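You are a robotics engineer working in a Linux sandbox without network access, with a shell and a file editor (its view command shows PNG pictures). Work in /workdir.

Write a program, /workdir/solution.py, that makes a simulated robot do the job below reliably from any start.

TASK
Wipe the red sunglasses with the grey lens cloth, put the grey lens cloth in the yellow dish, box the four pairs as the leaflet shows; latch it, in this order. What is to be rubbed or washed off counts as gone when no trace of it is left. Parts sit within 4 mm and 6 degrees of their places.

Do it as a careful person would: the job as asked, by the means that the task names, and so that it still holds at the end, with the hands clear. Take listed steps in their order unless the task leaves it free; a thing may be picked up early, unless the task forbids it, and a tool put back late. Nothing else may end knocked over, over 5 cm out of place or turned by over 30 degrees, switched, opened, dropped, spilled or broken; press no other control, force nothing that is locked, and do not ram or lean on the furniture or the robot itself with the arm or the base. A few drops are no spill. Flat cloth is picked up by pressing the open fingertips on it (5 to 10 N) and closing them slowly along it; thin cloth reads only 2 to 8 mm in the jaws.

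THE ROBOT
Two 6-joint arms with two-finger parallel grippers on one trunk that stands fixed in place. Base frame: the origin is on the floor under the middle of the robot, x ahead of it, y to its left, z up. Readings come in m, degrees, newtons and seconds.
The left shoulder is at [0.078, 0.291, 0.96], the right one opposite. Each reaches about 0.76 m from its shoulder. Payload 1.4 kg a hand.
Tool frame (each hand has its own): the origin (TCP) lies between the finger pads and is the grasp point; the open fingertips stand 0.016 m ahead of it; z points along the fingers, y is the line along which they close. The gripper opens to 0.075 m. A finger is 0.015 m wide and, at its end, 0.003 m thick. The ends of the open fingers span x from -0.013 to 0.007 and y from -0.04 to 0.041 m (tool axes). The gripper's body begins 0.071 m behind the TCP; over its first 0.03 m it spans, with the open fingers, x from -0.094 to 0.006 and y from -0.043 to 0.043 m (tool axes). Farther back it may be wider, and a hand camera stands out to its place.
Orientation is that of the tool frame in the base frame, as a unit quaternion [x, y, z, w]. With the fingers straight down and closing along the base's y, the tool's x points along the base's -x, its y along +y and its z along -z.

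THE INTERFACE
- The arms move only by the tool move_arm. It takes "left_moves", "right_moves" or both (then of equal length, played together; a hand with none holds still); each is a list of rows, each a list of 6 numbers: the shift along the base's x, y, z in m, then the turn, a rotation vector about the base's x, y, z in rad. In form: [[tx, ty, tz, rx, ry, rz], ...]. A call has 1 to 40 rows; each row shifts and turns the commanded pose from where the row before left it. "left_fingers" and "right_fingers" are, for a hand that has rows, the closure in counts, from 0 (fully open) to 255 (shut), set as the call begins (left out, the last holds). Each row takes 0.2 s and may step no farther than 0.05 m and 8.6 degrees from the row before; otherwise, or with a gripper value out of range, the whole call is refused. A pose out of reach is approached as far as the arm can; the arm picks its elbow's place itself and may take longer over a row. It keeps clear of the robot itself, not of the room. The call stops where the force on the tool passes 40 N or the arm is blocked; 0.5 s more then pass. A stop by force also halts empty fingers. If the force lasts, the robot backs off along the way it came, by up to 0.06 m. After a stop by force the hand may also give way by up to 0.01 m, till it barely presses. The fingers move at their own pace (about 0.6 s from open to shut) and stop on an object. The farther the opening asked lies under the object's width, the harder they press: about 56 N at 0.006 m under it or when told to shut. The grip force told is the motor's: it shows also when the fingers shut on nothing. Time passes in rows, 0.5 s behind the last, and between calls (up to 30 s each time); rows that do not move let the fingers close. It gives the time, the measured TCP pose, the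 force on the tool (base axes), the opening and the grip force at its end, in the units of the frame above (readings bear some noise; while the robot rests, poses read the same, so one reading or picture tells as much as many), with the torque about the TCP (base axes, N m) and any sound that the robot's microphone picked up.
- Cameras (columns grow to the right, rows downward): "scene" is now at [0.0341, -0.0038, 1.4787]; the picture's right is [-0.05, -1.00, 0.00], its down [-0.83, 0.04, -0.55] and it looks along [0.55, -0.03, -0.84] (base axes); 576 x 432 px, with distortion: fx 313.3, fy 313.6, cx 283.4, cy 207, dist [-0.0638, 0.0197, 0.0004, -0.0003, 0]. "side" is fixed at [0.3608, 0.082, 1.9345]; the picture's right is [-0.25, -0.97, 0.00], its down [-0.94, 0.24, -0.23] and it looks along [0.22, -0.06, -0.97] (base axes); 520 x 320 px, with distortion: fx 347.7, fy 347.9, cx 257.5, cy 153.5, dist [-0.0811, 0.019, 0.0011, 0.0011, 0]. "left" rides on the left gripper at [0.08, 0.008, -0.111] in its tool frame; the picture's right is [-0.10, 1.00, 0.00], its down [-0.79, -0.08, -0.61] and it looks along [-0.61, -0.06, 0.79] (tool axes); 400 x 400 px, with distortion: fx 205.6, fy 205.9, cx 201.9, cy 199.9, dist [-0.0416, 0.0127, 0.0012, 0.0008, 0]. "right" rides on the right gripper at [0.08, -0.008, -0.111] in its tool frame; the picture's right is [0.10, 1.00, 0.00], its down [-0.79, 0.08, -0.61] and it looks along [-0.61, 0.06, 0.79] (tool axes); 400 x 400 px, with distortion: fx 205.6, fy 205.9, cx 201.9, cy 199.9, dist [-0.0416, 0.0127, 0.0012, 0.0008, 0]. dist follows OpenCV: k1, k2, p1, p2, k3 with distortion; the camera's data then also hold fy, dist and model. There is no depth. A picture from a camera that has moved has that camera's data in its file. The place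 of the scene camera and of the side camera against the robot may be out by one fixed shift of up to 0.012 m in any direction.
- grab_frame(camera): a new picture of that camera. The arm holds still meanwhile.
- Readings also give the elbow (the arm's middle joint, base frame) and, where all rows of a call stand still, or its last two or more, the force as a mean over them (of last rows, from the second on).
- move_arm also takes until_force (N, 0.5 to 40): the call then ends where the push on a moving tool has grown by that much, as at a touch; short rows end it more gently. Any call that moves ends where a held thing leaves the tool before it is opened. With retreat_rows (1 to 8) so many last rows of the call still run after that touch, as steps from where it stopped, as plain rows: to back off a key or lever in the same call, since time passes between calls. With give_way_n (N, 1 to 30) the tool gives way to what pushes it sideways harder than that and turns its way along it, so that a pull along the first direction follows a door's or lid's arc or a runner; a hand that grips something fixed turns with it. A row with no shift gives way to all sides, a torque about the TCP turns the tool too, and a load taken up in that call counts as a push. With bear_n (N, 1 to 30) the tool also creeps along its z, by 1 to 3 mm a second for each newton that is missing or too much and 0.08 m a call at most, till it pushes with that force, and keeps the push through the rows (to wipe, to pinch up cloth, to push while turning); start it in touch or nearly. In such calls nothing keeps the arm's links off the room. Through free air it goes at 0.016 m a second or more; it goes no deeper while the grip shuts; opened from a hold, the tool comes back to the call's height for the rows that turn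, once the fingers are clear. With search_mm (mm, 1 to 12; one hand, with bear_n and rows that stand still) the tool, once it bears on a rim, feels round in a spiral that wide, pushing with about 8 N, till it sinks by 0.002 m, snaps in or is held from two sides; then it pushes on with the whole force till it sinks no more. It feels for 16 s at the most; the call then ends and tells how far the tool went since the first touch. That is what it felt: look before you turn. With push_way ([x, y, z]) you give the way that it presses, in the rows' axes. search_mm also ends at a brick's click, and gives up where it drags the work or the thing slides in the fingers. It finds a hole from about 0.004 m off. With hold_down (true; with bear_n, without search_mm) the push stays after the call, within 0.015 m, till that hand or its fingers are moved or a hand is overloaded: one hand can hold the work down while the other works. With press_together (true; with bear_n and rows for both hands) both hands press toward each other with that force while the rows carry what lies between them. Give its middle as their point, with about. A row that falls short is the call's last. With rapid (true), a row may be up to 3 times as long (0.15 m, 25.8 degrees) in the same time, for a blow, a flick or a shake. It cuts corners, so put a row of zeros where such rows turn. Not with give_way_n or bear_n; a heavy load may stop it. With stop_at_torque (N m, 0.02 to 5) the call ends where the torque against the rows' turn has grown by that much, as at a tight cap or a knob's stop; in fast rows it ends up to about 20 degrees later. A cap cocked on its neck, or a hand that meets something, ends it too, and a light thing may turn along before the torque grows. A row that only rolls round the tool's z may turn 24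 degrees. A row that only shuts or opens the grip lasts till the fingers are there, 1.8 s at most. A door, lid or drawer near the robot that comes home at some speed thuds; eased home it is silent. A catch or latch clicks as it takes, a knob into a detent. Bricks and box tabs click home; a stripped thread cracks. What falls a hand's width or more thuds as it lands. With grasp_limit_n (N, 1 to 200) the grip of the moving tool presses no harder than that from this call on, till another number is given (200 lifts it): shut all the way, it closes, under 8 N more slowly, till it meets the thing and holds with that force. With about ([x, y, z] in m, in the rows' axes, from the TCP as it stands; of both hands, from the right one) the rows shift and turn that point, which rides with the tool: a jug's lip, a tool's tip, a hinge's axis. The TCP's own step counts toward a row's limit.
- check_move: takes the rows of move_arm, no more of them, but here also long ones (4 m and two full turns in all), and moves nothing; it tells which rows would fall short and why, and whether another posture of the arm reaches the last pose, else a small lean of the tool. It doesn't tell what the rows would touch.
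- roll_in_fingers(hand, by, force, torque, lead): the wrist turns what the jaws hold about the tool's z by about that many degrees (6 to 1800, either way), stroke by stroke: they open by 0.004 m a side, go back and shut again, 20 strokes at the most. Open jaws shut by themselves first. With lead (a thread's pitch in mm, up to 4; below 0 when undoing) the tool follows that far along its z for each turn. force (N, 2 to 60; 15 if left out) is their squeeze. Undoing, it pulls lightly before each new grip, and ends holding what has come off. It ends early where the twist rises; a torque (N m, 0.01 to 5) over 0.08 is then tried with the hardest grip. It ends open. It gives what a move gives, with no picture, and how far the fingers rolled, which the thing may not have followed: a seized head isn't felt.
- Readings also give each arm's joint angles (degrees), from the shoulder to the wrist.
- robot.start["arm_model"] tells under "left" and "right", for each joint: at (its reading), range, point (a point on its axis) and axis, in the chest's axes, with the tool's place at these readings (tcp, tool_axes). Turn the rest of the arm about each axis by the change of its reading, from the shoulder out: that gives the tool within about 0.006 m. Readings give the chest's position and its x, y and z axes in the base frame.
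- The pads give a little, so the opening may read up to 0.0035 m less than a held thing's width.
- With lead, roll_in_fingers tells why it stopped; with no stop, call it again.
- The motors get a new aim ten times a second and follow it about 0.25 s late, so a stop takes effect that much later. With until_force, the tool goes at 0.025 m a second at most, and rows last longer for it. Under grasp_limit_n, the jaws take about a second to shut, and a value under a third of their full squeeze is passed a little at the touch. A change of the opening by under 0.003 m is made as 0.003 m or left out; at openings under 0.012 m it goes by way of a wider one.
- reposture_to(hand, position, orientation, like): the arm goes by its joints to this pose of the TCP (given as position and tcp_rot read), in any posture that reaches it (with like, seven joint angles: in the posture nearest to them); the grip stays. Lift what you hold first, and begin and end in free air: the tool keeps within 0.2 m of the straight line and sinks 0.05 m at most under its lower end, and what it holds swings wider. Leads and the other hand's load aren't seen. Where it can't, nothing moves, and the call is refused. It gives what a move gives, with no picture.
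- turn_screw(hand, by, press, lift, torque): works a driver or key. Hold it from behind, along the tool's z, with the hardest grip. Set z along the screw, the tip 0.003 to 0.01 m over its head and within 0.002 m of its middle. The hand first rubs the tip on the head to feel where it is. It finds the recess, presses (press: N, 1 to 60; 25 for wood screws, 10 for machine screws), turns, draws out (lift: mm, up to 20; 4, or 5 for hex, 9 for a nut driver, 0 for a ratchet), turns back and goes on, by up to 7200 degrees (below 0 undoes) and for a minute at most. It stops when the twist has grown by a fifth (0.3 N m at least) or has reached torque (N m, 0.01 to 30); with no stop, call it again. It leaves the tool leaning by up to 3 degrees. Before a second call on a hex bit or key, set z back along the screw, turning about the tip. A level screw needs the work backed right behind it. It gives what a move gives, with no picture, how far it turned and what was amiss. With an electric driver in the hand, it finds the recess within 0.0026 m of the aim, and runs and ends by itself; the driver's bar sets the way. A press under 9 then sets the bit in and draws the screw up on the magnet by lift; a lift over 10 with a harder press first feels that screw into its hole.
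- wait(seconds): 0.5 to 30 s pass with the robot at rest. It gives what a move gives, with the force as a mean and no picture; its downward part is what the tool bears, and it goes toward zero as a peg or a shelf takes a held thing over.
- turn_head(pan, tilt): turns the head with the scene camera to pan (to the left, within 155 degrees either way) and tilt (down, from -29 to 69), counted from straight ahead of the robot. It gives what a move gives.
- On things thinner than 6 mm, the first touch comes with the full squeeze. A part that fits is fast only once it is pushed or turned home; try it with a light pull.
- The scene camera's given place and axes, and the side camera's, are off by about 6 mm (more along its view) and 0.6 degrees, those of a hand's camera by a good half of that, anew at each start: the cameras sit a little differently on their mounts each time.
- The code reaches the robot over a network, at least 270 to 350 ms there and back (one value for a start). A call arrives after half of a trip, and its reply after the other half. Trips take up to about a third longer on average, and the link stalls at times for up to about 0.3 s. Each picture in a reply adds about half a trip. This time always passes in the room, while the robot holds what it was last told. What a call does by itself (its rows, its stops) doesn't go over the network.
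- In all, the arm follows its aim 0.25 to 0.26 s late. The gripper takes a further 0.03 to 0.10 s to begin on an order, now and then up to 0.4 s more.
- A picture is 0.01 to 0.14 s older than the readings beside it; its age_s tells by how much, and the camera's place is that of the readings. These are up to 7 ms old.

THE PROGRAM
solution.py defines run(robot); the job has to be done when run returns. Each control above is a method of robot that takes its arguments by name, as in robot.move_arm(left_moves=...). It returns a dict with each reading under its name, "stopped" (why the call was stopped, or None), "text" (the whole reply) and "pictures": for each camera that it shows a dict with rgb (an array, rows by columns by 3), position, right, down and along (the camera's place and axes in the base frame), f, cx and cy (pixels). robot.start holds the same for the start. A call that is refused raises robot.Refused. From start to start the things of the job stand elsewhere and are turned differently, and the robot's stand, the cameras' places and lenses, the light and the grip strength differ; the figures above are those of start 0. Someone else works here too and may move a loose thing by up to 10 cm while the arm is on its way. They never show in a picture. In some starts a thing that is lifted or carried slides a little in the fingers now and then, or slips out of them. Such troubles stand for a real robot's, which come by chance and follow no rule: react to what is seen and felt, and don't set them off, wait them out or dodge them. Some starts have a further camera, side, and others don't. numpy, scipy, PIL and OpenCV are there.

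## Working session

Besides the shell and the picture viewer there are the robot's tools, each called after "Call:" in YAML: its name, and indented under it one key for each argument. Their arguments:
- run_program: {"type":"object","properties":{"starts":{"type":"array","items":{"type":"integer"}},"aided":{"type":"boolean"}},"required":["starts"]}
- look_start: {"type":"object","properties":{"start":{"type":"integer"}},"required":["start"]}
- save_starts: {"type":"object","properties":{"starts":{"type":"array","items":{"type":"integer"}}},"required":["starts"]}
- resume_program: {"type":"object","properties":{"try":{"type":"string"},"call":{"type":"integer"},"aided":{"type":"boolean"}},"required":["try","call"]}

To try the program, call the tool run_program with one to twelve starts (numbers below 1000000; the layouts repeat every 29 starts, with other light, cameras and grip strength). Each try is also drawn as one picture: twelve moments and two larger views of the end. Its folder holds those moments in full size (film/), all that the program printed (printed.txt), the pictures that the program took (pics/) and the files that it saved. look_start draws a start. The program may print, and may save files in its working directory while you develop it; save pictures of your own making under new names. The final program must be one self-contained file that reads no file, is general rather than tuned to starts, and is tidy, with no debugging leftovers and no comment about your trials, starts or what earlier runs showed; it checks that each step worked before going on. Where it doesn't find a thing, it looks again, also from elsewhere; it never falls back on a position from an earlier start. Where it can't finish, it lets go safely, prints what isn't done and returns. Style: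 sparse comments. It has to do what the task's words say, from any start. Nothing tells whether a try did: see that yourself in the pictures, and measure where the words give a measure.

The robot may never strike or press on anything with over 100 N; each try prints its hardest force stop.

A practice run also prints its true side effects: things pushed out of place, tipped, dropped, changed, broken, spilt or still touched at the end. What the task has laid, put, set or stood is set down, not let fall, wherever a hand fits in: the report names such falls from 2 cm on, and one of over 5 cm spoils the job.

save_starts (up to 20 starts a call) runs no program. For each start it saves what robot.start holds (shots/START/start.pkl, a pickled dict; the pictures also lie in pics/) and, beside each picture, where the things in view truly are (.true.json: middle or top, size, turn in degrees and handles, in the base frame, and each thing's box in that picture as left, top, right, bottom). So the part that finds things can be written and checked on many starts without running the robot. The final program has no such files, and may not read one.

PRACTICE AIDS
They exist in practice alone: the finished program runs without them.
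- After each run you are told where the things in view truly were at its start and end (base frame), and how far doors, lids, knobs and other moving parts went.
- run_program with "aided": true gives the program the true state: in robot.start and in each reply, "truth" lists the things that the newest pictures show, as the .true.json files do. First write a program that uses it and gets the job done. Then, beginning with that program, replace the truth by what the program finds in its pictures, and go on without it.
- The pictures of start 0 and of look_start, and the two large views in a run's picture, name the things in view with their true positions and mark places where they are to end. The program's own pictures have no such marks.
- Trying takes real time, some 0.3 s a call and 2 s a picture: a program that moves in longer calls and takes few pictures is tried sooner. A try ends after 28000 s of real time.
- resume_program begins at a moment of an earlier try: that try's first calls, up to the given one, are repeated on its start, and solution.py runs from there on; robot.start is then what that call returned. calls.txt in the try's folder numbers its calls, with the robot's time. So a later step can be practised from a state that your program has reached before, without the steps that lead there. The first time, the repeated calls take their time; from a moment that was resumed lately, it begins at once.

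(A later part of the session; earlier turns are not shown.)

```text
truly, at the start (base frame, m): red sunglasses middle [0.376, 0.195, 0.776], turned -90.0 degrees; dish top [0.636, 0.219, 0.754], turned -90.0 degrees; green sunglasses middle [0.376, -0.195, 0.776], turned -90.0 degrees; orange sunglasses middle [0.373, 0.365, 0.775], turned -90.0 degrees; white sunglasses middle [0.376, -0.37, 0.776], turned -90.0 degrees; red sunglasses right temple middle [0.465, 0.27, 0.775], turned to 0.0 degrees (shut 88.0, open 0.0); orange sunglasses left temple middle [0.46, 0.301, 0.776], turned to 0.0 degrees (shut 84.0, open 0.0); red sunglasses left temple middle [0.465, 0.12, 0.775], turned to 0.0 degrees (shut 84.0, open 0.0); sunglasses box middle [0.437, 0.0, 0.769], turned -90.0 degrees; green sunglasses right temple middle [0.465, -0.12, 0.776], turned to 0.0 degrees (shut 88.0, open 0.0); padded display board middle [0.437, 0.0, 0.751], turned -90.0 degrees; brass clasp middle [0.58, 0.0, 0.991], turned to 90.0 degrees (shut 0.0, open 90.0); orange sunglasses right temple middle [0.46, 0.429, 0.776], turned to 0.0 degrees (shut 88.0, open 0.0); sunglasses box lid middle [0.573, 0.0, 0.877], turned to 100.0 degrees (shut 0.0, open 100.0); green sunglasses left temple middle [0.465, -0.27, 0.776], turned to 0.0 degrees (shut 84.0, open 0.0); white sunglasses right temple middle [0.465, -0.295, 0.775], turned to 0.0 degrees (shut 88.0, open 0.0)
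truly, at the end (base frame, m): dish top [0.636, 0.219, 0.754], turned -90.0 degrees; green sunglasses middle [0.498, -0.002, 0.782], turned -89.0 degrees; white sunglasses middle [0.408, 0.0, 0.782], turned -90.0 degrees; brass clasp middle [0.338, 0.0, 0.778], turned to 0.0 degrees (shut 0.0, open 90.0); sunglasses box lid middle [0.437, 0.0, 0.807], turned to -0.0 degrees (shut 0.0, open 100.0); white sunglasses left temple middle [0.423, 0.005, 0.781], turned to 83.5 degrees (shut 84.0, open 0.0); spray cap middle [0.675, -0.259, 0.848], turned -110.0 degrees; yellow dish middle [0.636, 0.219, 0.759], turned -90.0 degrees; spray pump middle [0.675, -0.259, 0.799], turned -110.0 degrees; sunglasses box middle [0.437, 0.0, 0.769], turned -90.0 degrees; padded display board middle [0.437, 0.0, 0.751], turned -90.0 degrees
truly, parts that move: red sunglasses right temple turns from 88 (shut) to 0 (open) degrees: 0 at the start, 0 to 88.5 on the way, 88.5 at the end; orange sunglasses left temple turns from 84 (shut) to 0 (open) degrees: 0 at the start, 0 to 83.5 on the way, 83.3 at the end; red sunglasses left temple turns from 84 (shut) to 0 (open) degrees: 0 at the start, 0 to 83.5 on the way, 83.5 at the end; green sunglasses right temple turns from 88 (shut) to 0 (open) degrees: 0 at the start, 0 to 88.5 on the way, 88.5 at the end; brass clasp turns from 0 (shut) to 90 (open) degrees: 90 at the start, -0 to 90 on the way, 0 at the end; orange sunglasses right temple turns from 88 (shut) to 0 (open) degrees: 0 at the start, 0 to 88.5 on the way, 88.5 at the end; sunglasses box lid turns from 0 (shut) to 100 (open) degrees: 100 at the start, -0 to 100 on the way, -0 at the end; green sunglasses left temple turns from 84 (shut) to 0 (open) degrees: 0 at the start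, 0 to 83.5 on the way, 83.5 at the end
All steps are done.

start 70: the program ran to its end; ended at 734 s after 303 calls; force stops 0; side effects: none; picture: runs/054_start70/film.png
truly, at the start (base frame, m): red sunglasses middle [0.376, 0.245, 0.776], turned -90.0 degrees; dish top [0.636, 0.269, 0.754], turned -90.0 degrees; green sunglasses middle [0.376, -0.145, 0.776], turned -90.0 degrees; orange sunglasses middle [0.373, 0.415, 0.775], turned -90.0 degrees; white sunglasses middle [0.376, -0.32, 0.776], turned -90.0 degrees; sunglasses box middle [0.437, 0.05, 0.769], turned -90.0 degrees; green sunglasses right temple middle [0.465, -0.07, 0.776], turned to 0.0 degrees (shut 88.0, open 0.0); padded display board middle [0.437, 0.05, 0.751], turned -90.0 degrees; red sunglasses right temple middle [0.465, 0.32, 0.775], turned to 0.0 degrees (shut 88.0, open 0.0); orange sunglasses left temple middle [0.46, 0.351, 0.776], turned to 0.0 degrees (shut 84.0, open 0.0); red sunglasses left temple middle [0.465, 0.17, 0.775], turned to 0.0 degrees (shut 84.0, open 0.0); brass clasp middle [0.58, 0.05, 0.991], turned to 90.0 degrees (shut 0.0, open 90.0); sunglasses box lid middle [0.573, 0.05, 0.877], turned to 100.0 degrees (shut 0.0, open 100.0); green sunglasses left temple middle [0.465, -0.22, 0.776], turned to 0.0 degrees (shut 84.0, open 0.0); orange sunglasses right temple middle [0.46, 0.479, 0.776], turned to 0.0 degrees (shut 88.0, open 0.0); white sunglasses right temple middle [0.465, -0.245, 0.775], turned to 0.0 degrees (shut 88.0, open 0.0)
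truly, at the end (base frame, m): dish top [0.636, 0.269, 0.754], turned -90.0 degrees; green sunglasses middle [0.497, 0.049, 0.782], turned -90.0 degrees; orange sunglasses middle [0.45, 0.051, 0.781], turned -91.0 degrees; white sunglasses middle [0.408, 0.049, 0.782], turned -89.0 degrees; brass clasp middle [0.337, 0.05, 0.778], turned to 0.0 degrees (shut 0.0, open 90.0); sunglasses box lid middle [0.436, 0.05, 0.807], turned to -0.0 degrees (shut 0.0, open 100.0); sunglasses box middle [0.436, 0.05, 0.769], turned -90.0 degrees; padded display board middle [0.437, 0.05, 0.751], turned -90.0 degrees; yellow dish middle [0.636, 0.269, 0.759], turned -90.0 degrees; spray cap middle [0.675, -0.209, 0.848], turned -110.0 degrees; spray pump middle [0.675, -0.209, 0.799], turned -110.0 degrees
truly, parts that move: green sunglasses right temple turns from 88 (shut) to 0 (open) degrees: 0 at the start, 0 to 88.5 on the way, 88.5 at the end; red sunglasses right temple turns from 88 (shut) to 0 (open) degrees: 0 at the start, 0 to 88.5 on the way, 88.5 at the end; orange sunglasses left temple turns from 84 (shut) to 0 (open) degrees: 0 at the start, 0 to 83.5 on the way, 83.3 at the end; red sunglasses left temple turns from 84 (shut) to 0 (open) degrees: 0 at the start, 0 to 83.5 on the way, 83.5 at the end; brass clasp turns from 0 (shut) to 90 (open) degrees: 90 at the start, -0 to 90 on the way, 0 at the end; sunglasses box lid turns from 0 (shut) to 100 (open) degrees: 100 at the start, -0 to 100 on the way, -0 at the end; green sunglasses left temple turns from 84 (shut) to 0 (open) degrees: 0 at the start, 0 to 83.5 on the way, 83.5 at the end; orange sunglasses right temple turns from 88 (shut) to 0 (open) degrees: 0 at the start, 0 to 88.5 on the way, 88.5 at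 the end
All steps are done.

start 73: the program ran to its end; ended at 820 s after 343 calls; force stops 0; side effects: none; picture: runs/054_start73/film.png
truly, at the start (base frame, m): red sunglasses middle [0.376, 0.095, 0.776], turned -90.0 degrees; dish top [0.636, 0.119, 0.754], turned -90.0 degrees; green sunglasses middle [0.376, -0.295, 0.776], turned -90.0 degrees; orange sunglasses middle [0.373, 0.265, 0.775], turned -90.0 degrees; white sunglasses middle [0.376, -0.47, 0.776], turned -90.0 degrees; red sunglasses right temple middle [0.465, 0.17, 0.775], turned to 0.0 degrees (shut 88.0, open 0.0); orange sunglasses left temple middle [0.46, 0.201, 0.776], turned to 0.0 degrees (shut 84.0, open 0.0); red sunglasses left temple middle [0.465, 0.02, 0.775], turned to 0.0 degrees (shut 84.0, open 0.0); orange sunglasses right temple middle [0.46, 0.329, 0.776], turned to 0.0 degrees (shut 88.0, open 0.0); white sunglasses right temple middle [0.465, -0.395, 0.775], turned to 0.0 degrees (shut 88.0, open 0.0); white sunglasses left temple middle [0.465, -0.545, 0.775], turned to 0.0 degrees (shut 84.0, open 0.0); green sunglasses left temple middle [0.465, -0.37, 0.776], turned to 0.0 degrees (shut 84.0, open 0.0); sunglasses box middle [0.437, -0.1, 0.769], turned -90.0 degrees; padded display board middle [0.437, -0.1, 0.751], turned -90.0 degrees; brass clasp middle [0.58, -0.1, 0.991], turned to 90.0 degrees (shut 0.0, open 90.0); sunglasses box lid middle [0.573, -0.1, 0.877], turned to 100.0 degrees (shut 0.0, open 100.0)
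truly, at the end (base frame, m): red sunglasses middle [0.36, -0.101, 0.782], turned -89.0 degrees; dish top [0.636, 0.119, 0.754], turned -90.0 degrees; green sunglasses middle [0.498, -0.101, 0.782], turned -90.0 degrees; white sunglasses middle [0.406, -0.101, 0.782], turned -90.0 degrees; brass clasp middle [0.338, -0.1, 0.778], turned to -0.0 degrees (shut 0.0, open 90.0); red sunglasses left temple middle [0.375, -0.096, 0.781], turned to 83.5 degrees (shut 84.0, open 0.0); white sunglasses right temple middle [0.414, -0.106, 0.781], turned to 88.5 degrees (shut 88.0, open 0.0); sunglasses box lid middle [0.437, -0.1, 0.807], turned to -0.0 degrees (shut 0.0, open 100.0); white sunglasses left temple middle [0.421, -0.096, 0.781], turned to 83.5 degrees (shut 84.0, open 0.0); sunglasses box middle [0.437, -0.1, 0.769], turned -90.0 degrees; padded display board middle [0.437, -0.1, 0.751], turned -90.0 degrees; orange sunglasses left temple middle [0.465, -0.083, 0.782], turned to 83.3 degrees (shut 84.0, open 0.0); green sunglasses left temple middle [0.513, -0.096, 0.782], turned to 83.5 degrees (shut 84.0, open 0.0); spray cap middle [0.675, -0.359, 0.848], turned -110.0 degrees; spray pump middle [0.675, -0.359, 0.799], turned -110.0 degrees; spray bottle middle [0.675, -0.359, 0.791], turned -110.0 degrees
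truly, parts that move: red sunglasses right temple turns from 88 (shut) to 0 (open) degrees: 0 at the start, 0 to 88.5 on the way, 88.5 at the end; orange sunglasses left temple turns from 84 (shut) to 0 (open) degrees: 0 at the start, 0 to 83.5 on the way, 83.3 at the end; red sunglasses left temple turns from 84 (shut) to 0 (open) degrees: 0 at the start, 0 to 83.5 on the way, 83.5 at the end; orange sunglasses right temple turns from 88 (shut) to 0 (open) degrees: 0 at the start, 0 to 88.5 on the way, 88.5 at the end; white sunglasses right temple turns from 88 (shut) to 0 (open) degrees: 0 at the start, 0 to 88.5 on the way, 88.5 at the end; white sunglasses left temple turns from 84 (shut) to 0 (open) degrees: 0 at the start, 0 to 83.5 on the way, 83.5 at the end; green sunglasses left temple turns from 84 (shut) to 0 (open) degrees: 0 at the start, 0 to 83.5 on the way, 83.5 at the end; brass clasp turns from 0 (shut) to 90 (open) degrees: 90 at the start, -0 to 90 on the way, -0 at the end
Setback: the box doesn't show as it should
All steps are done.

start 75: the program ran to its end; ended at 805 s after 339 calls; force stops 0; side effects: none; picture: runs/054_start75/film.png
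truly, at the start (base frame, m): red sunglasses middle [0.376, 0.245, 0.776], turned -90.0 degrees; dish top [0.636, 0.269, 0.754], turned -90.0 degrees; green sunglasses middle [0.376, -0.145, 0.776], turned -90.0 degrees; orange sunglasses middle [0.373, 0.415, 0.775], turned -90.0 degrees; white sunglasses middle [0.376, -0.32, 0.776], turned -90.0 degrees; orange sunglasses left temple middle [0.46, 0.351, 0.776], turned to 0.0 degrees (shut 84.0, open 0.0); red sunglasses right temple middle [0.465, 0.32, 0.775], turned to 0.0 degrees (shut 88.0, open 0.0); sunglasses box middle [0.437, 0.05, 0.769], turned -90.0 degrees; padded display board middle [0.437, 0.05, 0.751], turned -90.0 degrees; orange sunglasses right temple middle [0.46, 0.479, 0.776], turned to 0.0 degrees (shut 88.0, open 0.0); green sunglasses right temple middle [0.465, -0.07, 0.776], turned to 0.0 degrees (shut 88.0, open 0.0); red sunglasses left temple middle [0.465, 0.17, 0.775], turned to 0.0 degrees (shut 84.0, open 0.0); brass clasp middle [0.58, 0.05, 0.991], turned to 90.0 degrees (shut 0.0, open 90.0); sunglasses box lid middle [0.573, 0.05, 0.877], turned to 100.0 degrees (shut 0.0, open 100.0); green sunglasses left temple middle [0.465, -0.22, 0.776], turned to 0.0 degrees (shut 84.0, open 0.0); white sunglasses right temple middle [0.465, -0.245, 0.775], turned to 0.0 degrees (shut 88.0, open 0.0)
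truly, at the end (base frame, m): red sunglasses middle [0.36, 0.051, 0.782], turned -90.0 degrees; dish top [0.636, 0.269, 0.754], turned -90.0 degrees; green sunglasses middle [0.498, 0.051, 0.782], turned -90.0 degrees; white sunglasses middle [0.405, 0.051, 0.782], turned -91.0 degrees; brass clasp middle [0.337, 0.05, 0.778], turned to 0.0 degrees (shut 0.0, open 90.0); sunglasses box lid middle [0.436, 0.05, 0.807], turned to -0.0 degrees (shut 0.0, open 100.0); sunglasses box middle [0.436, 0.05, 0.769], turned -90.0 degrees; padded display board middle [0.437, 0.05, 0.751], turned -90.0 degrees; yellow dish middle [0.636, 0.269, 0.759], turned -90.0 degrees; spray cap middle [0.675, -0.209, 0.848], turned -110.0 degrees; spray pump middle [0.675, -0.209, 0.799], turned -110.0 degrees
truly, parts that move: orange sunglasses left temple turns from 84 (shut) to 0 (open) degrees: 0 at the start, 0 to 83.5 on the way, 83.3 at the end; red sunglasses right temple turns from 88 (shut) to 0 (open) degrees: 0 at the start, 0 to 88.5 on the way, 88.5 at the end; orange sunglasses right temple turns from 88 (shut) to 0 (open) degrees: 0 at the start, 0 to 88.5 on the way, 88.5 at the end; green sunglasses right temple turns from 88 (shut) to 0 (open) degrees: 0 at the start, 0 to 88.5 on the way, 87.9 at the end; red sunglasses left temple turns from 84 (shut) to 0 (open) degrees: 0 at the start, 0 to 83.5 on the way, 83.5 at the end; brass clasp turns from 0 (shut) to 90 (open) degrees: 90 at the start, -0 to 90 on the way, 0 at the end; sunglasses box lid turns from 0 (shut) to 100 (open) degrees: 100 at the start, -0 to 100 on the way, -0 at the end; green sunglasses left temple turns from 84 (shut) to 0 (open) degrees: 0 at the start, 0 to 83.5 on the way, 83.1 at the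 end
All steps are done.

start 79: the program ran to its end; ended at 757 s after 314 calls; force stops 0; side effects: none; picture: runs/054_start79/film.png
truly, at the start (base frame, m): red sunglasses middle [0.376, 0.245, 0.776], turned -90.0 degrees; dish top [0.636, 0.269, 0.754], turned -90.0 degrees; green sunglasses middle [0.376, -0.145, 0.776], turned -90.0 degrees; orange sunglasses middle [0.373, 0.415, 0.775], turned -90.0 degrees; white sunglasses middle [0.376, -0.32, 0.776], turned -90.0 degrees; green sunglasses right temple middle [0.465, -0.07, 0.776], turned to 0.0 degrees (shut 88.0, open 0.0); sunglasses box middle [0.437, 0.05, 0.769], turned -90.0 degrees; padded display board middle [0.437, 0.05, 0.751], turned -90.0 degrees; red sunglasses right temple middle [0.465, 0.32, 0.775], turned to 0.0 degrees (shut 88.0, open 0.0); orange sunglasses left temple middle [0.46, 0.351, 0.776], turned to 0.0 degrees (shut 84.0, open 0.0); red sunglasses left temple middle [0.465, 0.17, 0.775], turned to 0.0 degrees (shut 84.0, open 0.0); brass clasp middle [0.58, 0.05, 0.991], turned to 90.0 degrees (shut 0.0, open 90.0); sunglasses box lid middle [0.573, 0.05, 0.877], turned to 100.0 degrees (shut 0.0, open 100.0); green sunglasses left temple middle [0.465, -0.22, 0.776], turned to 0.0 degrees (shut 84.0, open 0.0); white sunglasses right temple middle [0.465, -0.245, 0.775], turned to 0.0 degrees (shut 88.0, open 0.0); orange sunglasses right temple middle [0.46, 0.479, 0.776], turned to 0.0 degrees (shut 88.0, open 0.0)
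truly, at the end (base frame, m): dish top [0.636, 0.269, 0.754], turned -90.0 degrees; orange sunglasses middle [0.454, 0.051, 0.781], turned -88.0 degrees; white sunglasses middle [0.407, 0.049, 0.782], turned -92.0 degrees; brass clasp middle [0.338, 0.05, 0.778], turned to -0.0 degrees (shut 0.0, open 90.0); sunglasses box lid middle [0.437, 0.05, 0.807], turned to -0.0 degrees (shut 0.0, open 100.0); sunglasses box middle [0.437, 0.05, 0.769], turned -90.0 degrees; padded display board middle [0.437, 0.05, 0.751], turned -90.0 degrees; yellow dish middle [0.636, 0.269, 0.759], turned -90.0 degrees; spray cap middle [0.675, -0.209, 0.848], turned -110.0 degrees; spray pump middle [0.675, -0.209, 0.799], turned -110.0 degrees
truly, parts that move: green sunglasses right temple turns from 88 (shut) to 0 (open) degrees: 0 at the start, 0 to 88.5 on the way, 88.5 at the end; red sunglasses right temple turns from 88 (shut) to 0 (open) degrees: 0 at the start, 0 to 88.5 on the way, 88.5 at the end; orange sunglasses left temple turns from 84 (shut) to 0 (open) degrees: 0 at the start, 0 to 83.5 on the way, 83.3 at the end; red sunglasses left temple turns from 84 (shut) to 0 (open) degrees: 0 at the start, 0 to 83.5 on the way, 83.5 at the end; brass clasp turns from 0 (shut) to 90 (open) degrees: 90 at the start, -0 to 90 on the way, -0 at the end; sunglasses box lid turns from 0 (shut) to 100 (open) degrees: 100 at the start, -0 to 100 on the way, -0 at the end; green sunglasses left temple turns from 84 (shut) to 0 (open) degrees: 0 at the start, 0 to 83.5 on the way, 83.5 at the end; white sunglasses right temple turns from 88 (shut) to 0 (open) degrees: 0 at the start, 0 to 88.5 on the way, 88.5 at the end
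All steps are done.

start 1003: the program ran to its end; ended at 864 s after 372 calls; force stops 0; side effects: none; picture: runs/054_start1003/film.png
truly, at the start (base frame, m): red sunglasses middle [0.376, 0.245, 0.776], turned -90.0 degrees; dish top [0.636, 0.269, 0.754], turned -90.0 degrees; green sunglasses middle [0.376, -0.145, 0.776], turned -90.0 degrees; orange sunglasses middle [0.373, 0.415, 0.775], turned -90.0 degrees; white sunglasses middle [0.376, -0.32, 0.776], turned -90.0 degrees; sunglasses box middle [0.437, 0.05, 0.769], turned -90.0 degrees; padded display board middle [0.437, 0.05, 0.751], turned -90.0 degrees; green sunglasses right temple middle [0.465, -0.07, 0.776], turned to 0.0 degrees (shut 88.0, open 0.0); red sunglasses right temple middle [0.465, 0.32, 0.775], turned to 0.0 degrees (shut 88.0, open 0.0); orange sunglasses left temple middle [0.46, 0.351, 0.776], turned to 0.0 degrees (shut 84.0, open 0.0); red sunglasses left temple middle [0.465, 0.17, 0.775], turned to 0.0 degrees (shut 84.0, open 0.0); brass clasp middle [0.58, 0.05, 0.991], turned to 90.0 degrees (shut 0.0, open 90.0); sunglasses box lid middle [0.573, 0.05, 0.877], turned to 100.0 degrees (shut 0.0, open 100.0); orange sunglasses right temple middle [0.46, 0.479, 0.776], turned to 0.0 degrees (shut 88.0, open 0.0); green sunglasses left temple middle [0.465, -0.22, 0.776], turned to 0.0 degrees (shut 84.0, open 0.0); white sunglasses right temple middle [0.465, -0.245, 0.775], turned to 0.0 degrees (shut 88.0, open 0.0)
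truly, at the end (base frame, m): dish top [0.636, 0.269, 0.754], turned -90.0 degrees; green sunglasses middle [0.499, 0.05, 0.782], turned -90.0 degrees; orange sunglasses middle [0.453, 0.05, 0.781], turned -90.0 degrees; white sunglasses middle [0.409, 0.049, 0.782], turned -90.0 degrees; brass clasp middle [0.339, 0.05, 0.778], turned to -0.0 degrees (shut 0.0, open 90.0); sunglasses box lid middle [0.438, 0.051, 0.807], turned to -0.0 degrees (shut 0.0, open 100.0); white sunglasses left temple middle [0.424, 0.054, 0.781], turned to 83.5 degrees (shut 84.0, open 0.0); white sunglasses right temple middle [0.417, 0.044, 0.781], turned to 88.5 degrees (shut 88.0, open 0.0); sunglasses box middle [0.438, 0.051, 0.769], turned -90.0 degrees; padded display board middle [0.437, 0.05, 0.751], turned -90.0 degrees; yellow dish middle [0.636, 0.269, 0.759], turned -90.0 degrees; spray cap middle [0.675, -0.209, 0.848], turned -110.0 degrees; spray pump middle [0.675, -0.209, 0.799], turned -110.0 degrees
truly, parts that move: green sunglasses right temple turns from 88 (shut) to 0 (open) degrees: 0 at the start, 0 to 88.5 on the way, 88.5 at the end; red sunglasses right temple turns from 88 (shut) to 0 (open) degrees: 0 at the start, 0 to 88.5 on the way, 88.5 at the end; orange sunglasses left temple turns from 84 (shut) to 0 (open) degrees: 0 at the start, 0 to 83.5 on the way, 83.3 at the end; red sunglasses left temple turns from 84 (shut) to 0 (open) degrees: 0 at the start, 0 to 83.5 on the way, 83.5 at the end; brass clasp turns from 0 (shut) to 90 (open) degrees: 90 at the start, -0 to 90 on the way, -0 at the end; sunglasses box lid turns from 0 (shut) to 100 (open) degrees: 100 at the start, -0 to 100 on the way, -0 at the end; orange sunglasses right temple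 turns from 88 (shut) to 0 (open) degrees: 0 at the start, 0 to 88.5 on the way, 88.5 at the end; green sunglasses left temple turns from 84 (shut) to 0 (open) degrees: 0 at the start, 0 to 83.5 on the way, 83.5 at the end
Setback: the clasp isn't shut
Setback: the box doesn't show as it should
Setback: the clasp isn't shut
Setback: the box doesn't show as it should
Not done: latching the clasp.

start 50021: the program ran to its end; ended at 747 s after 307 calls; force stops 0; side effects: none; picture: runs/054_start50021/film.png
truly, at the start (base frame, m): red sunglasses middle [0.426, 0.195, 0.776], turned -90.0 degrees; dish top [0.686, 0.219, 0.754], turned -90.0 degrees; green sunglasses middle [0.426, -0.195, 0.776], turned -90.0 degrees; orange sunglasses middle [0.423, 0.365, 0.775], turned -90.0 degrees; white sunglasses middle [0.426, -0.37, 0.776], turned -90.0 degrees; sunglasses box middle [0.487, 0.0, 0.769], turned -90.0 degrees; padded display board middle [0.487, 0.0, 0.751], turned -90.0 degrees; green sunglasses right temple middle [0.515, -0.12, 0.776], turned to 0.0 degrees (shut 88.0, open 0.0); red sunglasses left temple middle [0.515, 0.12, 0.775], turned to 0.0 degrees (shut 84.0, open 0.0); brass clasp middle [0.63, 0.0, 0.991], turned to 90.0 degrees (shut 0.0, open 90.0); sunglasses box lid middle [0.623, 0.0, 0.877], turned to 100.0 degrees (shut 0.0, open 100.0); orange sunglasses right temple middle [0.51, 0.429, 0.776], turned to 0.0 degrees (shut 88.0, open 0.0); green sunglasses left temple middle [0.515, -0.27, 0.776], turned to 0.0 degrees (shut 84.0, open 0.0); white sunglasses right temple middle [0.515, -0.295, 0.775], turned to 0.0 degrees (shut 88.0, open 0.0); orange sunglasses left temple middle [0.51, 0.301,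 0.776], turned to 0.0 degrees (shut 84.0, open 0.0); red sunglasses right temple middle [0.515, 0.27, 0.775], turned to 0.0 degrees (shut 88.0, open 0.0)
truly, at the end (base frame, m): red sunglasses middle [0.413, 0.0, 0.782], turned -90.0 degrees; dish top [0.686, 0.219, 0.754], turned -90.0 degrees; green sunglasses middle [0.548, 0.0, 0.782], turned -90.0 degrees; orange sunglasses middle [0.502, 0.0, 0.781], turned -91.0 degrees; white sunglasses middle [0.458, 0.001, 0.782], turned -90.0 degrees; brass clasp middle [0.388, 0.0, 0.778], turned to -0.0 degrees (shut 0.0, open 90.0); red sunglasses right temple middle [0.42, -0.006, 0.781], turned to 88.5 degrees (shut 88.0, open 0.0); white sunglasses left temple middle [0.473, 0.006, 0.781], turned to 83.5 degrees (shut 84.0, open 0.0); sunglasses box lid middle [0.487, 0.0, 0.807], turned to -0.0 degrees (shut 0.0, open 100.0); white sunglasses right temple middle [0.466, -0.005, 0.781], turned to 88.5 degrees (shut 88.0, open 0.0)
truly, parts that move: green sunglasses right temple turns from 88 (shut) to 0 (open) degrees: 0 at the start, 0 to 88.5 on the way, 88.5 at the end; red sunglasses left temple turns from 84 (shut) to 0 (open) degrees: 0 at the start, 0 to 83.5 on the way, 83.5 at the end; brass clasp turns from 0 (shut) to 90 (open) degrees: 90 at the start, -0 to 90 on the way, -0 at the end; sunglasses box lid turns from 0 (shut) to 100 (open) degrees: 100 at the start, -0 to 100 on the way, -0 at the end; orange sunglasses right temple turns from 88 (shut) to 0 (open) degrees: 0 at the start, 0 to 88.5 on the way, 88.5 at the end; green sunglasses left temple turns from 84 (shut) to 0 (open) degrees: 0 at the start, 0 to 83.5 on the way, 83.5 at the end; white sunglasses right temple turns from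 88 (shut) to 0 (open) degrees: 0 at the start, 0 to 88.5 on the way, 88.5 at the end; orange sunglasses left temple turns from 84 (shut) to 0 (open) degrees: 0 at the start, 0 to 83.5 on the way, 83.3 at the end
All steps are done.

start 271828: the program ran to its end; ended at 766 s after 343 calls; force stops 0; side effects: none; picture: runs/054_start271828/film.png
truly, at the start (base frame, m): red sunglasses middle [0.376, 0.195, 0.776], turned -90.0 degrees; dish top [0.636, 0.219, 0.754], turned -90.0 degrees; green sunglasses middle [0.376, -0.195, 0.776], turned -90.0 degrees; orange sunglasses middle [0.373, 0.365, 0.775], turned -90.0 degrees; white sunglasses middle [0.376, -0.37, 0.776], turned -90.0 degrees; red sunglasses right temple middle [0.465, 0.27, 0.775], turned to 0.0 degrees (shut 88.0, open 0.0); red sunglasses left temple middle [0.465, 0.12, 0.775], turned to 0.0 degrees (shut 84.0, open 0.0); orange sunglasses left temple middle [0.46, 0.301, 0.776], turned to 0.0 degrees (shut 84.0, open 0.0); sunglasses box middle [0.437, 0.0, 0.769], turned -90.0 degrees; green sunglasses right temple middle [0.465, -0.12, 0.776], turned to 0.0 degrees (shut 88.0, open 0.0); brass clasp middle [0.58, 0.0, 0.991], turned to 90.0 degrees (shut 0.0, open 90.0); padded display board middle [0.437, 0.0, 0.751], turned -90.0 degrees; orange sunglasses right temple middle [0.46, 0.429, 0.776], turned to 0.0 degrees (shut 88.0, open 0.0); sunglasses box lid middle [0.573, 0.0, 0.877], turned to 100.0 degrees (shut 0.0, open 100.0); yellow dish middle [0.636, 0.219, 0.759], turned -90.0 degrees; green sunglasses left temple middle [0.465, -0.27, 0.776], turned to 0.0 degrees (shut 84.0, open 0.0)
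truly, at the end (base frame, m): red sunglasses middle [0.363, 0.001, 0.782], turned -90.0 degrees; dish top [0.636, 0.219, 0.754], turned -90.0 degrees; green sunglasses middle [0.498, -0.001, 0.782], turned -91.0 degrees; white sunglasses middle [0.407, 0.001, 0.782], turned -91.0 degrees; brass clasp middle [0.338, 0.0, 0.778], turned to 0.0 degrees (shut 0.0, open 90.0); sunglasses box lid middle [0.437, 0.0, 0.807], turned to -0.0 degrees (shut 0.0, open 100.0); white sunglasses left temple middle [0.422, 0.006, 0.781], turned to 83.5 degrees (shut 84.0, open 0.0); spray cap middle [0.675, -0.259, 0.848], turned -110.0 degrees; yellow dish middle [0.636, 0.219, 0.759], turned -90.0 degrees; spray pump middle [0.675, -0.259, 0.799], turned -110.0 degrees; sunglasses box middle [0.437, 0.0, 0.769], turned -90.0 degrees; padded display board middle [0.437, 0.0, 0.751], turned -90.0 degrees
truly, parts that move: red sunglasses right temple turns from 88 (shut) to 0 (open) degrees: 0 at the start, 0 to 88.5 on the way, 88.5 at the end; red sunglasses left temple turns from 84 (shut) to 0 (open) degrees: 0 at the start, 0 to 83.5 on the way, 83.5 at the end; orange sunglasses left temple turns from 84 (shut) to 0 (open) degrees: 0 at the start, 0 to 83.5 on the way, 83.3 at the end; green sunglasses right temple turns from 88 (shut) to 0 (open) degrees: 0 at the start, 0 to 88.5 on the way, 88.5 at the end; brass clasp turns from 0 (shut) to 90 (open) degrees: 90 at the start, -0 to 90 on the way, 0 at the end; orange sunglasses right temple turns from 88 (shut) to 0 (open) degrees: 0 at the start, 0 to 88.5 on the way, 88.5 at the end; sunglasses box lid turns from 0 (shut) to 100 (open) degrees: 100 at the start, -0 to 100 on the way, -0 at the end; green sunglasses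 left temple turns from 84 (shut) to 0 (open) degrees: 0 at the start, 0 to 83.5 on the way, 83.5 at the end
All steps are done.

start 123453: the program ran to its end; ended at 799 s after 355 calls; force stops 0; side effects: none; picture: runs/054_start123453/film.png
truly, at the start (base frame, m): red sunglasses middle [0.426, 0.195, 0.776], turned -90.0 degrees; dish top [0.686, 0.219, 0.754], turned -90.0 degrees; green sunglasses middle [0.426, -0.195, 0.776], turned -90.0 degrees; orange sunglasses middle [0.423, 0.365, 0.775], turned -90.0 degrees; white sunglasses middle [0.426, -0.37, 0.776], turned -90.0 degrees; red sunglasses right temple middle [0.515, 0.27, 0.775], turned to 0.0 degrees (shut 88.0, open 0.0); orange sunglasses left temple middle [0.51, 0.301, 0.776], turned to 0.0 degrees (shut 84.0, open 0.0); red sunglasses left temple middle [0.515, 0.12, 0.775], turned to 0.0 degrees (shut 84.0, open 0.0); sunglasses box middle [0.487, 0.0, 0.769], turned -90.0 degrees; orange sunglasses right temple middle [0.51, 0.429, 0.776], turned to 0.0 degrees (shut 88.0, open 0.0); padded display board middle [0.487, 0.0, 0.751], turned -90.0 degrees; green sunglasses right temple middle [0.515, -0.12, 0.776], turned to 0.0 degrees (shut 88.0, open 0.0); brass clasp middle [0.63, 0.0, 0.991], turned to 90.0 degrees (shut 0.0, open 90.0); sunglasses box lid middle [0.623, 0.0, 0.877], turned to 100.0 degrees (shut 0.0, open 100.0); green sunglasses left temple middle [0.515, -0.27, 0.776], turned to 0.0 degrees (shut 84.0, open 0.0); white sunglasses right temple middle [0.515, -0.295, 0.775], turned to 0.0 degrees (shut 88.0, open 0.0)
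truly, at the end (base frame, m): dish top [0.686, 0.219, 0.754], turned -90.0 degrees; green sunglasses middle [0.544, -0.001, 0.782], turned -91.0 degrees; orange sunglasses middle [0.501, 0.001, 0.781], turned -92.0 degrees; white sunglasses middle [0.457, 0.0, 0.782], turned -90.0 degrees; brass clasp middle [0.387, 0.0, 0.778], turned to 0.0 degrees (shut 0.0, open 90.0); red sunglasses left temple middle [0.426, 0.006, 0.781], turned to 83.5 degrees (shut 84.0, open 0.0); white sunglasses left temple middle [0.471, 0.005, 0.781], turned to 83.5 degrees (shut 84.0, open 0.0); sunglasses box lid middle [0.486, 0.0, 0.807], turned to -0.0 degrees (shut 0.0, open 100.0); white sunglasses right temple middle [0.464, -0.005, 0.781], turned to 88.5 degrees (shut 88.0, open 0.0)
truly, parts that move: red sunglasses right temple turns from 88 (shut) to 0 (open) degrees: 0 at the start, 0 to 88.5 on the way, 88.5 at the end; orange sunglasses left temple turns from 84 (shut) to 0 (open) degrees: 0 at the start, 0 to 83.5 on the way, 83.3 at the end; red sunglasses left temple turns from 84 (shut) to 0 (open) degrees: 0 at the start, 0 to 83.5 on the way, 83.5 at the end; orange sunglasses right temple turns from 88 (shut) to 0 (open) degrees: 0 at the start, 0 to 88.5 on the way, 88.5 at the end; green sunglasses right temple turns from 88 (shut) to 0 (open) degrees: 0 at the start, 0 to 88.5 on the way, 88.5 at the end; brass clasp turns from 0 (shut) to 90 (open) degrees: 90 at the start, -0 to 90 on the way, 0 at the end; sunglasses box lid turns from 0 (shut) to 100 (open) degrees: 100 at the start, -0 to 100 on the way, -0 at the end; green sunglasses left temple turns from 84 (shut) to 0 (open) degrees: 0 at the start, 0 to 83.5 on the way, 83.5 at the end
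All steps are done.
```

```bash
cd /workdir && ls runs/054_start1003 && ls runs/054_start1003/pics | tail -50 | tr '\n' ' ' && tail -75 runs/054_start1003/calls.txt | cut -c1-170; cat src/d_scene.py
```

```text
calls.txt
film
film.png
pics
printed.txt
solution.py
311_right.json 311_right.png 316_right.json 316_right.png 320_right.json 320_right.png 325_left.json 325_left.png 327_left.json 327_left.png 329_left.json 329_left.png 332_left.json 332_left.png 334_left.json 334_left.png 343_left.json 343_left.png 346_right.json 346_right.png 354_scene.json 354_scene.png 356_left.json 356_left.png 362_left.json 362_left.png 368_left.json 368_left.png 374_left.json 374_left.png 379_scene.json 379_scene.png 381_left.json 381_left.png 386_scene.json 386_scene.png 388_left.json 388_left.png 394_left.json 394_left.png 400_left.json 400_left.png 405_left.json 405_left.png 411_scene.json 411_scene.png 413_left.json 413_left.png 418_left.json 418_left.png 298 683.4 s move_arm
299 683.8 s grab_frame
300 688.9 s move_arm
301 692.0 s move_arm
302 700.5 s move_arm
303 705.6 s move_arm
304 707.4 s move_arm
305 714.7 s move_arm
306 715.0 s grab_frame
307 719.7 s move_arm
308 720.0 s grab_frame
309 722.3 s move_arm
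310 723.8 s move_arm
311 728.4 s move_arm
312 730.0 s move_arm
313 732.2 s move_arm
314 732.5 s grab_frame
315 734.8 s move_arm
316 736.2 s move_arm
317 740.9 s move_arm
318 742.3 s move_arm
319 744.6 s move_arm
320 744.9 s grab_frame
321 747.1 s move_arm
322 751.8 s move_arm
323 753.2 s move_arm
324 755.5 s move_arm
325 755.8 s grab_frame
326 758.0 s move_arm
327 763.3 s move_arm
328 765.0 s move_arm
329 767.0 s move_arm
330 767.3 s grab_frame
331 772.2 s move_arm
332 772.6 s grab_frame
333 774.8 s move_arm
334 780.1 s move_arm
335 781.7 s move_arm
336 783.8 s move_arm
337 784.1 s grab_frame
338 789.0 s move_arm
339 789.3 s grab_frame
340 791.6 s move_arm
341 793.0 s move_arm
342 797.7 s move_arm
343 799.1 s move_arm
344 801.4 s move_arm
345 801.7 s grab_frame
346 804.0 s move_arm
347 805.4 s move_arm
348 810.1 s move_arm
349 811.5 s move_arm
350 813.7 s move_arm
351 814.1 s grab_frame
352 816.3 s move_arm
353 821.0 s move_arm
354 822.5 s move_arm
355 824.8 s move_arm
356 825.1 s grab_frame
357 827.3 s move_arm
358 832.6 s move_arm
359 834.2 s move_arm
360 836.3 s move_arm
361 836.6 s grab_frame
362 841.5 s move_arm
363 841.9 s grab_frame
364 844.1 s move_arm
365 848.8 s move_arm
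366 850.2 s move_arm
367 852.5 s move_arm
368 852.8 s grab_frame
369 855.0 s move_arm
370 860.3 s move_arm
371 862.0 s move_arm
372 864.0 s move_arm


class Scene:
    """Kalman filter over the box, the board under it and the errors of both arms."""

    def __init__(self, arms):
        self.arms, n = arms, len(arms[0].flaw)
        self.part = {arm.side: slice(7 + i * n, 7 + (i + 1) * n) for i, arm in enumerate(arms)}
        self.x, self.cov = np.zeros(7 + 2 * n), np.eye(7 + 2 * n)
        self.shut = False

    def assume(self, indices, values, spreads):
        self.x[indices] = values
        self.cov[indices, :] = self.cov[:, indices] = 0
        self.cov[indices, indices] = np.square(spreads)

    @property
    def box(self):
        return flat(self.x[:4])

    @property
    def board(self):
        return flat(self.x[[4, 5, 2, 6]])

    def update(self, arm, view):
        """Takes in a picture of a hand's camera; the box is sought farther off if it isn't where it was."""
        for doubt in (0.0003, 0.004, 0.012):
            self.match(arm, view, doubt)
            if not view.box_missed:
                break

    def match(self, arm, view, doubt):
        prior, A = self.cov.copy(), np.zeros((13, len(self.x)))
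        prior[[0, 1, 3], [0, 1, 3]] += np.square([doubt, doubt, 6 * doubt])
        A[:6, self.part[arm.side]] = arm.flaws(arm.q)
        A[6:, :7] = np.eye(7)
        unsteady = np.arange(-3 * len(STRETCHES), 0) + self.part[arm.side].stop
        prior[unsteady, unsteady] += A[:, unsteady].any(0) * (0.35 + 300 * doubt) ** 2
        mean, reading = A @ self.x, arm.fk(arm.q)
        cov = A @ prior @ A.T + np.diag([0.0004] * 3 + [0.002] * 3 + [1e-5] * 7) ** 2
        board = board_edges(apply(inv(self.board), view.pose[:3, 3]))
        box = shut_edges(apply(inv(self.box), view.pose[:3, 3])) if self.shut else BOX_EDGES
        blocks = np.array([[-0.095, -0.086, 0.002, 0.095, 0.086, 0.057]]) if self.shut else BOX_WALLS

        def camera(x):
            return displaced(reading, x) @ arm.mount

        def world(x):
            return np.r_[moved(flat(x[6:10]), box), moved(flat(x[[10, 11, 8, 12]]), board)]

        def model(x):
            return moved(inv(camera(x)), world(x))

        def visible(x):
            T = inv(flat(x[6:10]))
            points, eye = apply(T, world(x)[:, :3]), apply(T, camera(x)[:3, 3])
            clear = in_sight(points, eye, blocks)
            clear[:len(box)] &= norm(eye[:2]) < max(0.24, 1.8 * eye[2])
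            return clear

        start = likeliest(view, model, mean, cov, visible(mean))
        fit = Fit(view, model, mean, cov, (8, 5, 3, 2), start, visible)
        gain = prior @ A.T @ np.linalg.inv(cov)
        good, shown = fit.good[:len(box)].sum(), fit.shown[:len(box)].sum()
        view.box_seen = good >= 20 and good > (0.42 + 8 * doubt) * shown
        view.box_missed = shown >= 45 and not view.box_seen
        if fit.count >= 15 and fit.share > 0.45 and not view.box_missed:
            self.x = self.x + gain @ (fit.x - mean)
            self.cov = prior - gain @ (cov - fit.cov) @ gain.T
            view.pose = camera(fit.x)
            for each in self.arms:
                each.flaw = self.x[self.part[each.side]]
        else:
            view.pose = camera(mean)
        fit.edges, fit.surprise, fit.box = model(fit.x), fit.x - mean, (good, shown)  #D
        view.fit, view.doubt = fit, doubt  #D

    def register(self, view):
        """Corrects the place of a fixed camera by the box and the board that it shows."""
        board = board_edges(apply(inv(self.board), view.pose[:3, 3]))
        edges = np.r_[moved(self.box, BOX_EDGES), moved(self.board, board)]
        shown = in_sight(apply(inv(self.box), edges[:, :3]), apply(inv(self.box), view.pose[:3, 3]), BOX_WALLS)
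        mean, cov, given = np.zeros(6), np.diag([0.01, 0.01, 0.012, 0.01, 0.01, 0.01]) ** 2, view.pose

        def model(x):
            return moved(inv(given @ nudge(x)), edges[shown])

        fit = Fit(view, model, mean, cov, (4, 3, 2), likeliest(view, model, mean, cov, True))
        view.pose = given @ nudge(fit.x)
        fit.edges = model(fit.x); view.fit = fit  #D


def mask(view, points):
    """Shuts out the part of the picture that these points, in the base frame, span."""
    points = apply(inv(view.pose), points)
    if (points[:, 2] > 0.02).all():
        cv2.fillConvexPoly(view.free, cv2.convexHull(np.round(view.project(points)).astype(np.int32)), 0)


def corners(block):
    return np.array([[x, y, z] for x in block[0::3] for y in block[1::3] for z in block[2::3]])


def mask_gripper(view, mount, width):
    T = inv(mount)
    body = np.array([[x, y, z] for x in (-0.09, 0.01) for y in (-0.062, 0.062) for z in (-0.056, -0.09)])
    parts = [body] + [(np.r_[FINGER_BACK, FINGER_FIN] + [0, width / 2, 0]) * [1, s, 1] for s in (-1, 1)]
    for points in parts:
        hull = cv2.convexHull(np.round(view.project(apply(T, points))).astype(np.int32))
        cv2.fillConvexPoly(view.free, hull, 0)
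    view.free[int(view.project(apply(T, [0, 0, -0.085]))[1]):] = 0
    view.free = cv2.erode(view.free, np.ones((5, 5), np.uint8))


def fit_mount(pictures, arm):
    """The camera's true place on the gripper, from the outline of the open fingers in the mean of its pictures."""
    view = View(dict(pictures[-1], rgb=np.mean([picture["rgb"] for picture in pictures], axis=0)))
    given, edges = inv(arm.fk(arm.q)) @ view.pose, finger_edges(arm.width)
    mean, cov = np.zeros(6), np.diag([0.0025, 0.0025, 0.004, 0.004, 0.004, 0.004]) ** 2

    def model(x):
        return moved(inv(given @ nudge(x)), edges)

    fit = Fit(view, model, mean, cov, (4, 3, 2), likeliest(view, model, mean, cov, True))
    P('mount', fit.count, mm((given @ nudge(fit.x))[:3, 3]))  #D
    if fit.share < 0.6:
        raise Failed("the %s camera doesn't show its fingers" % arm.side)
    return given @ nudge(fit.x)
```

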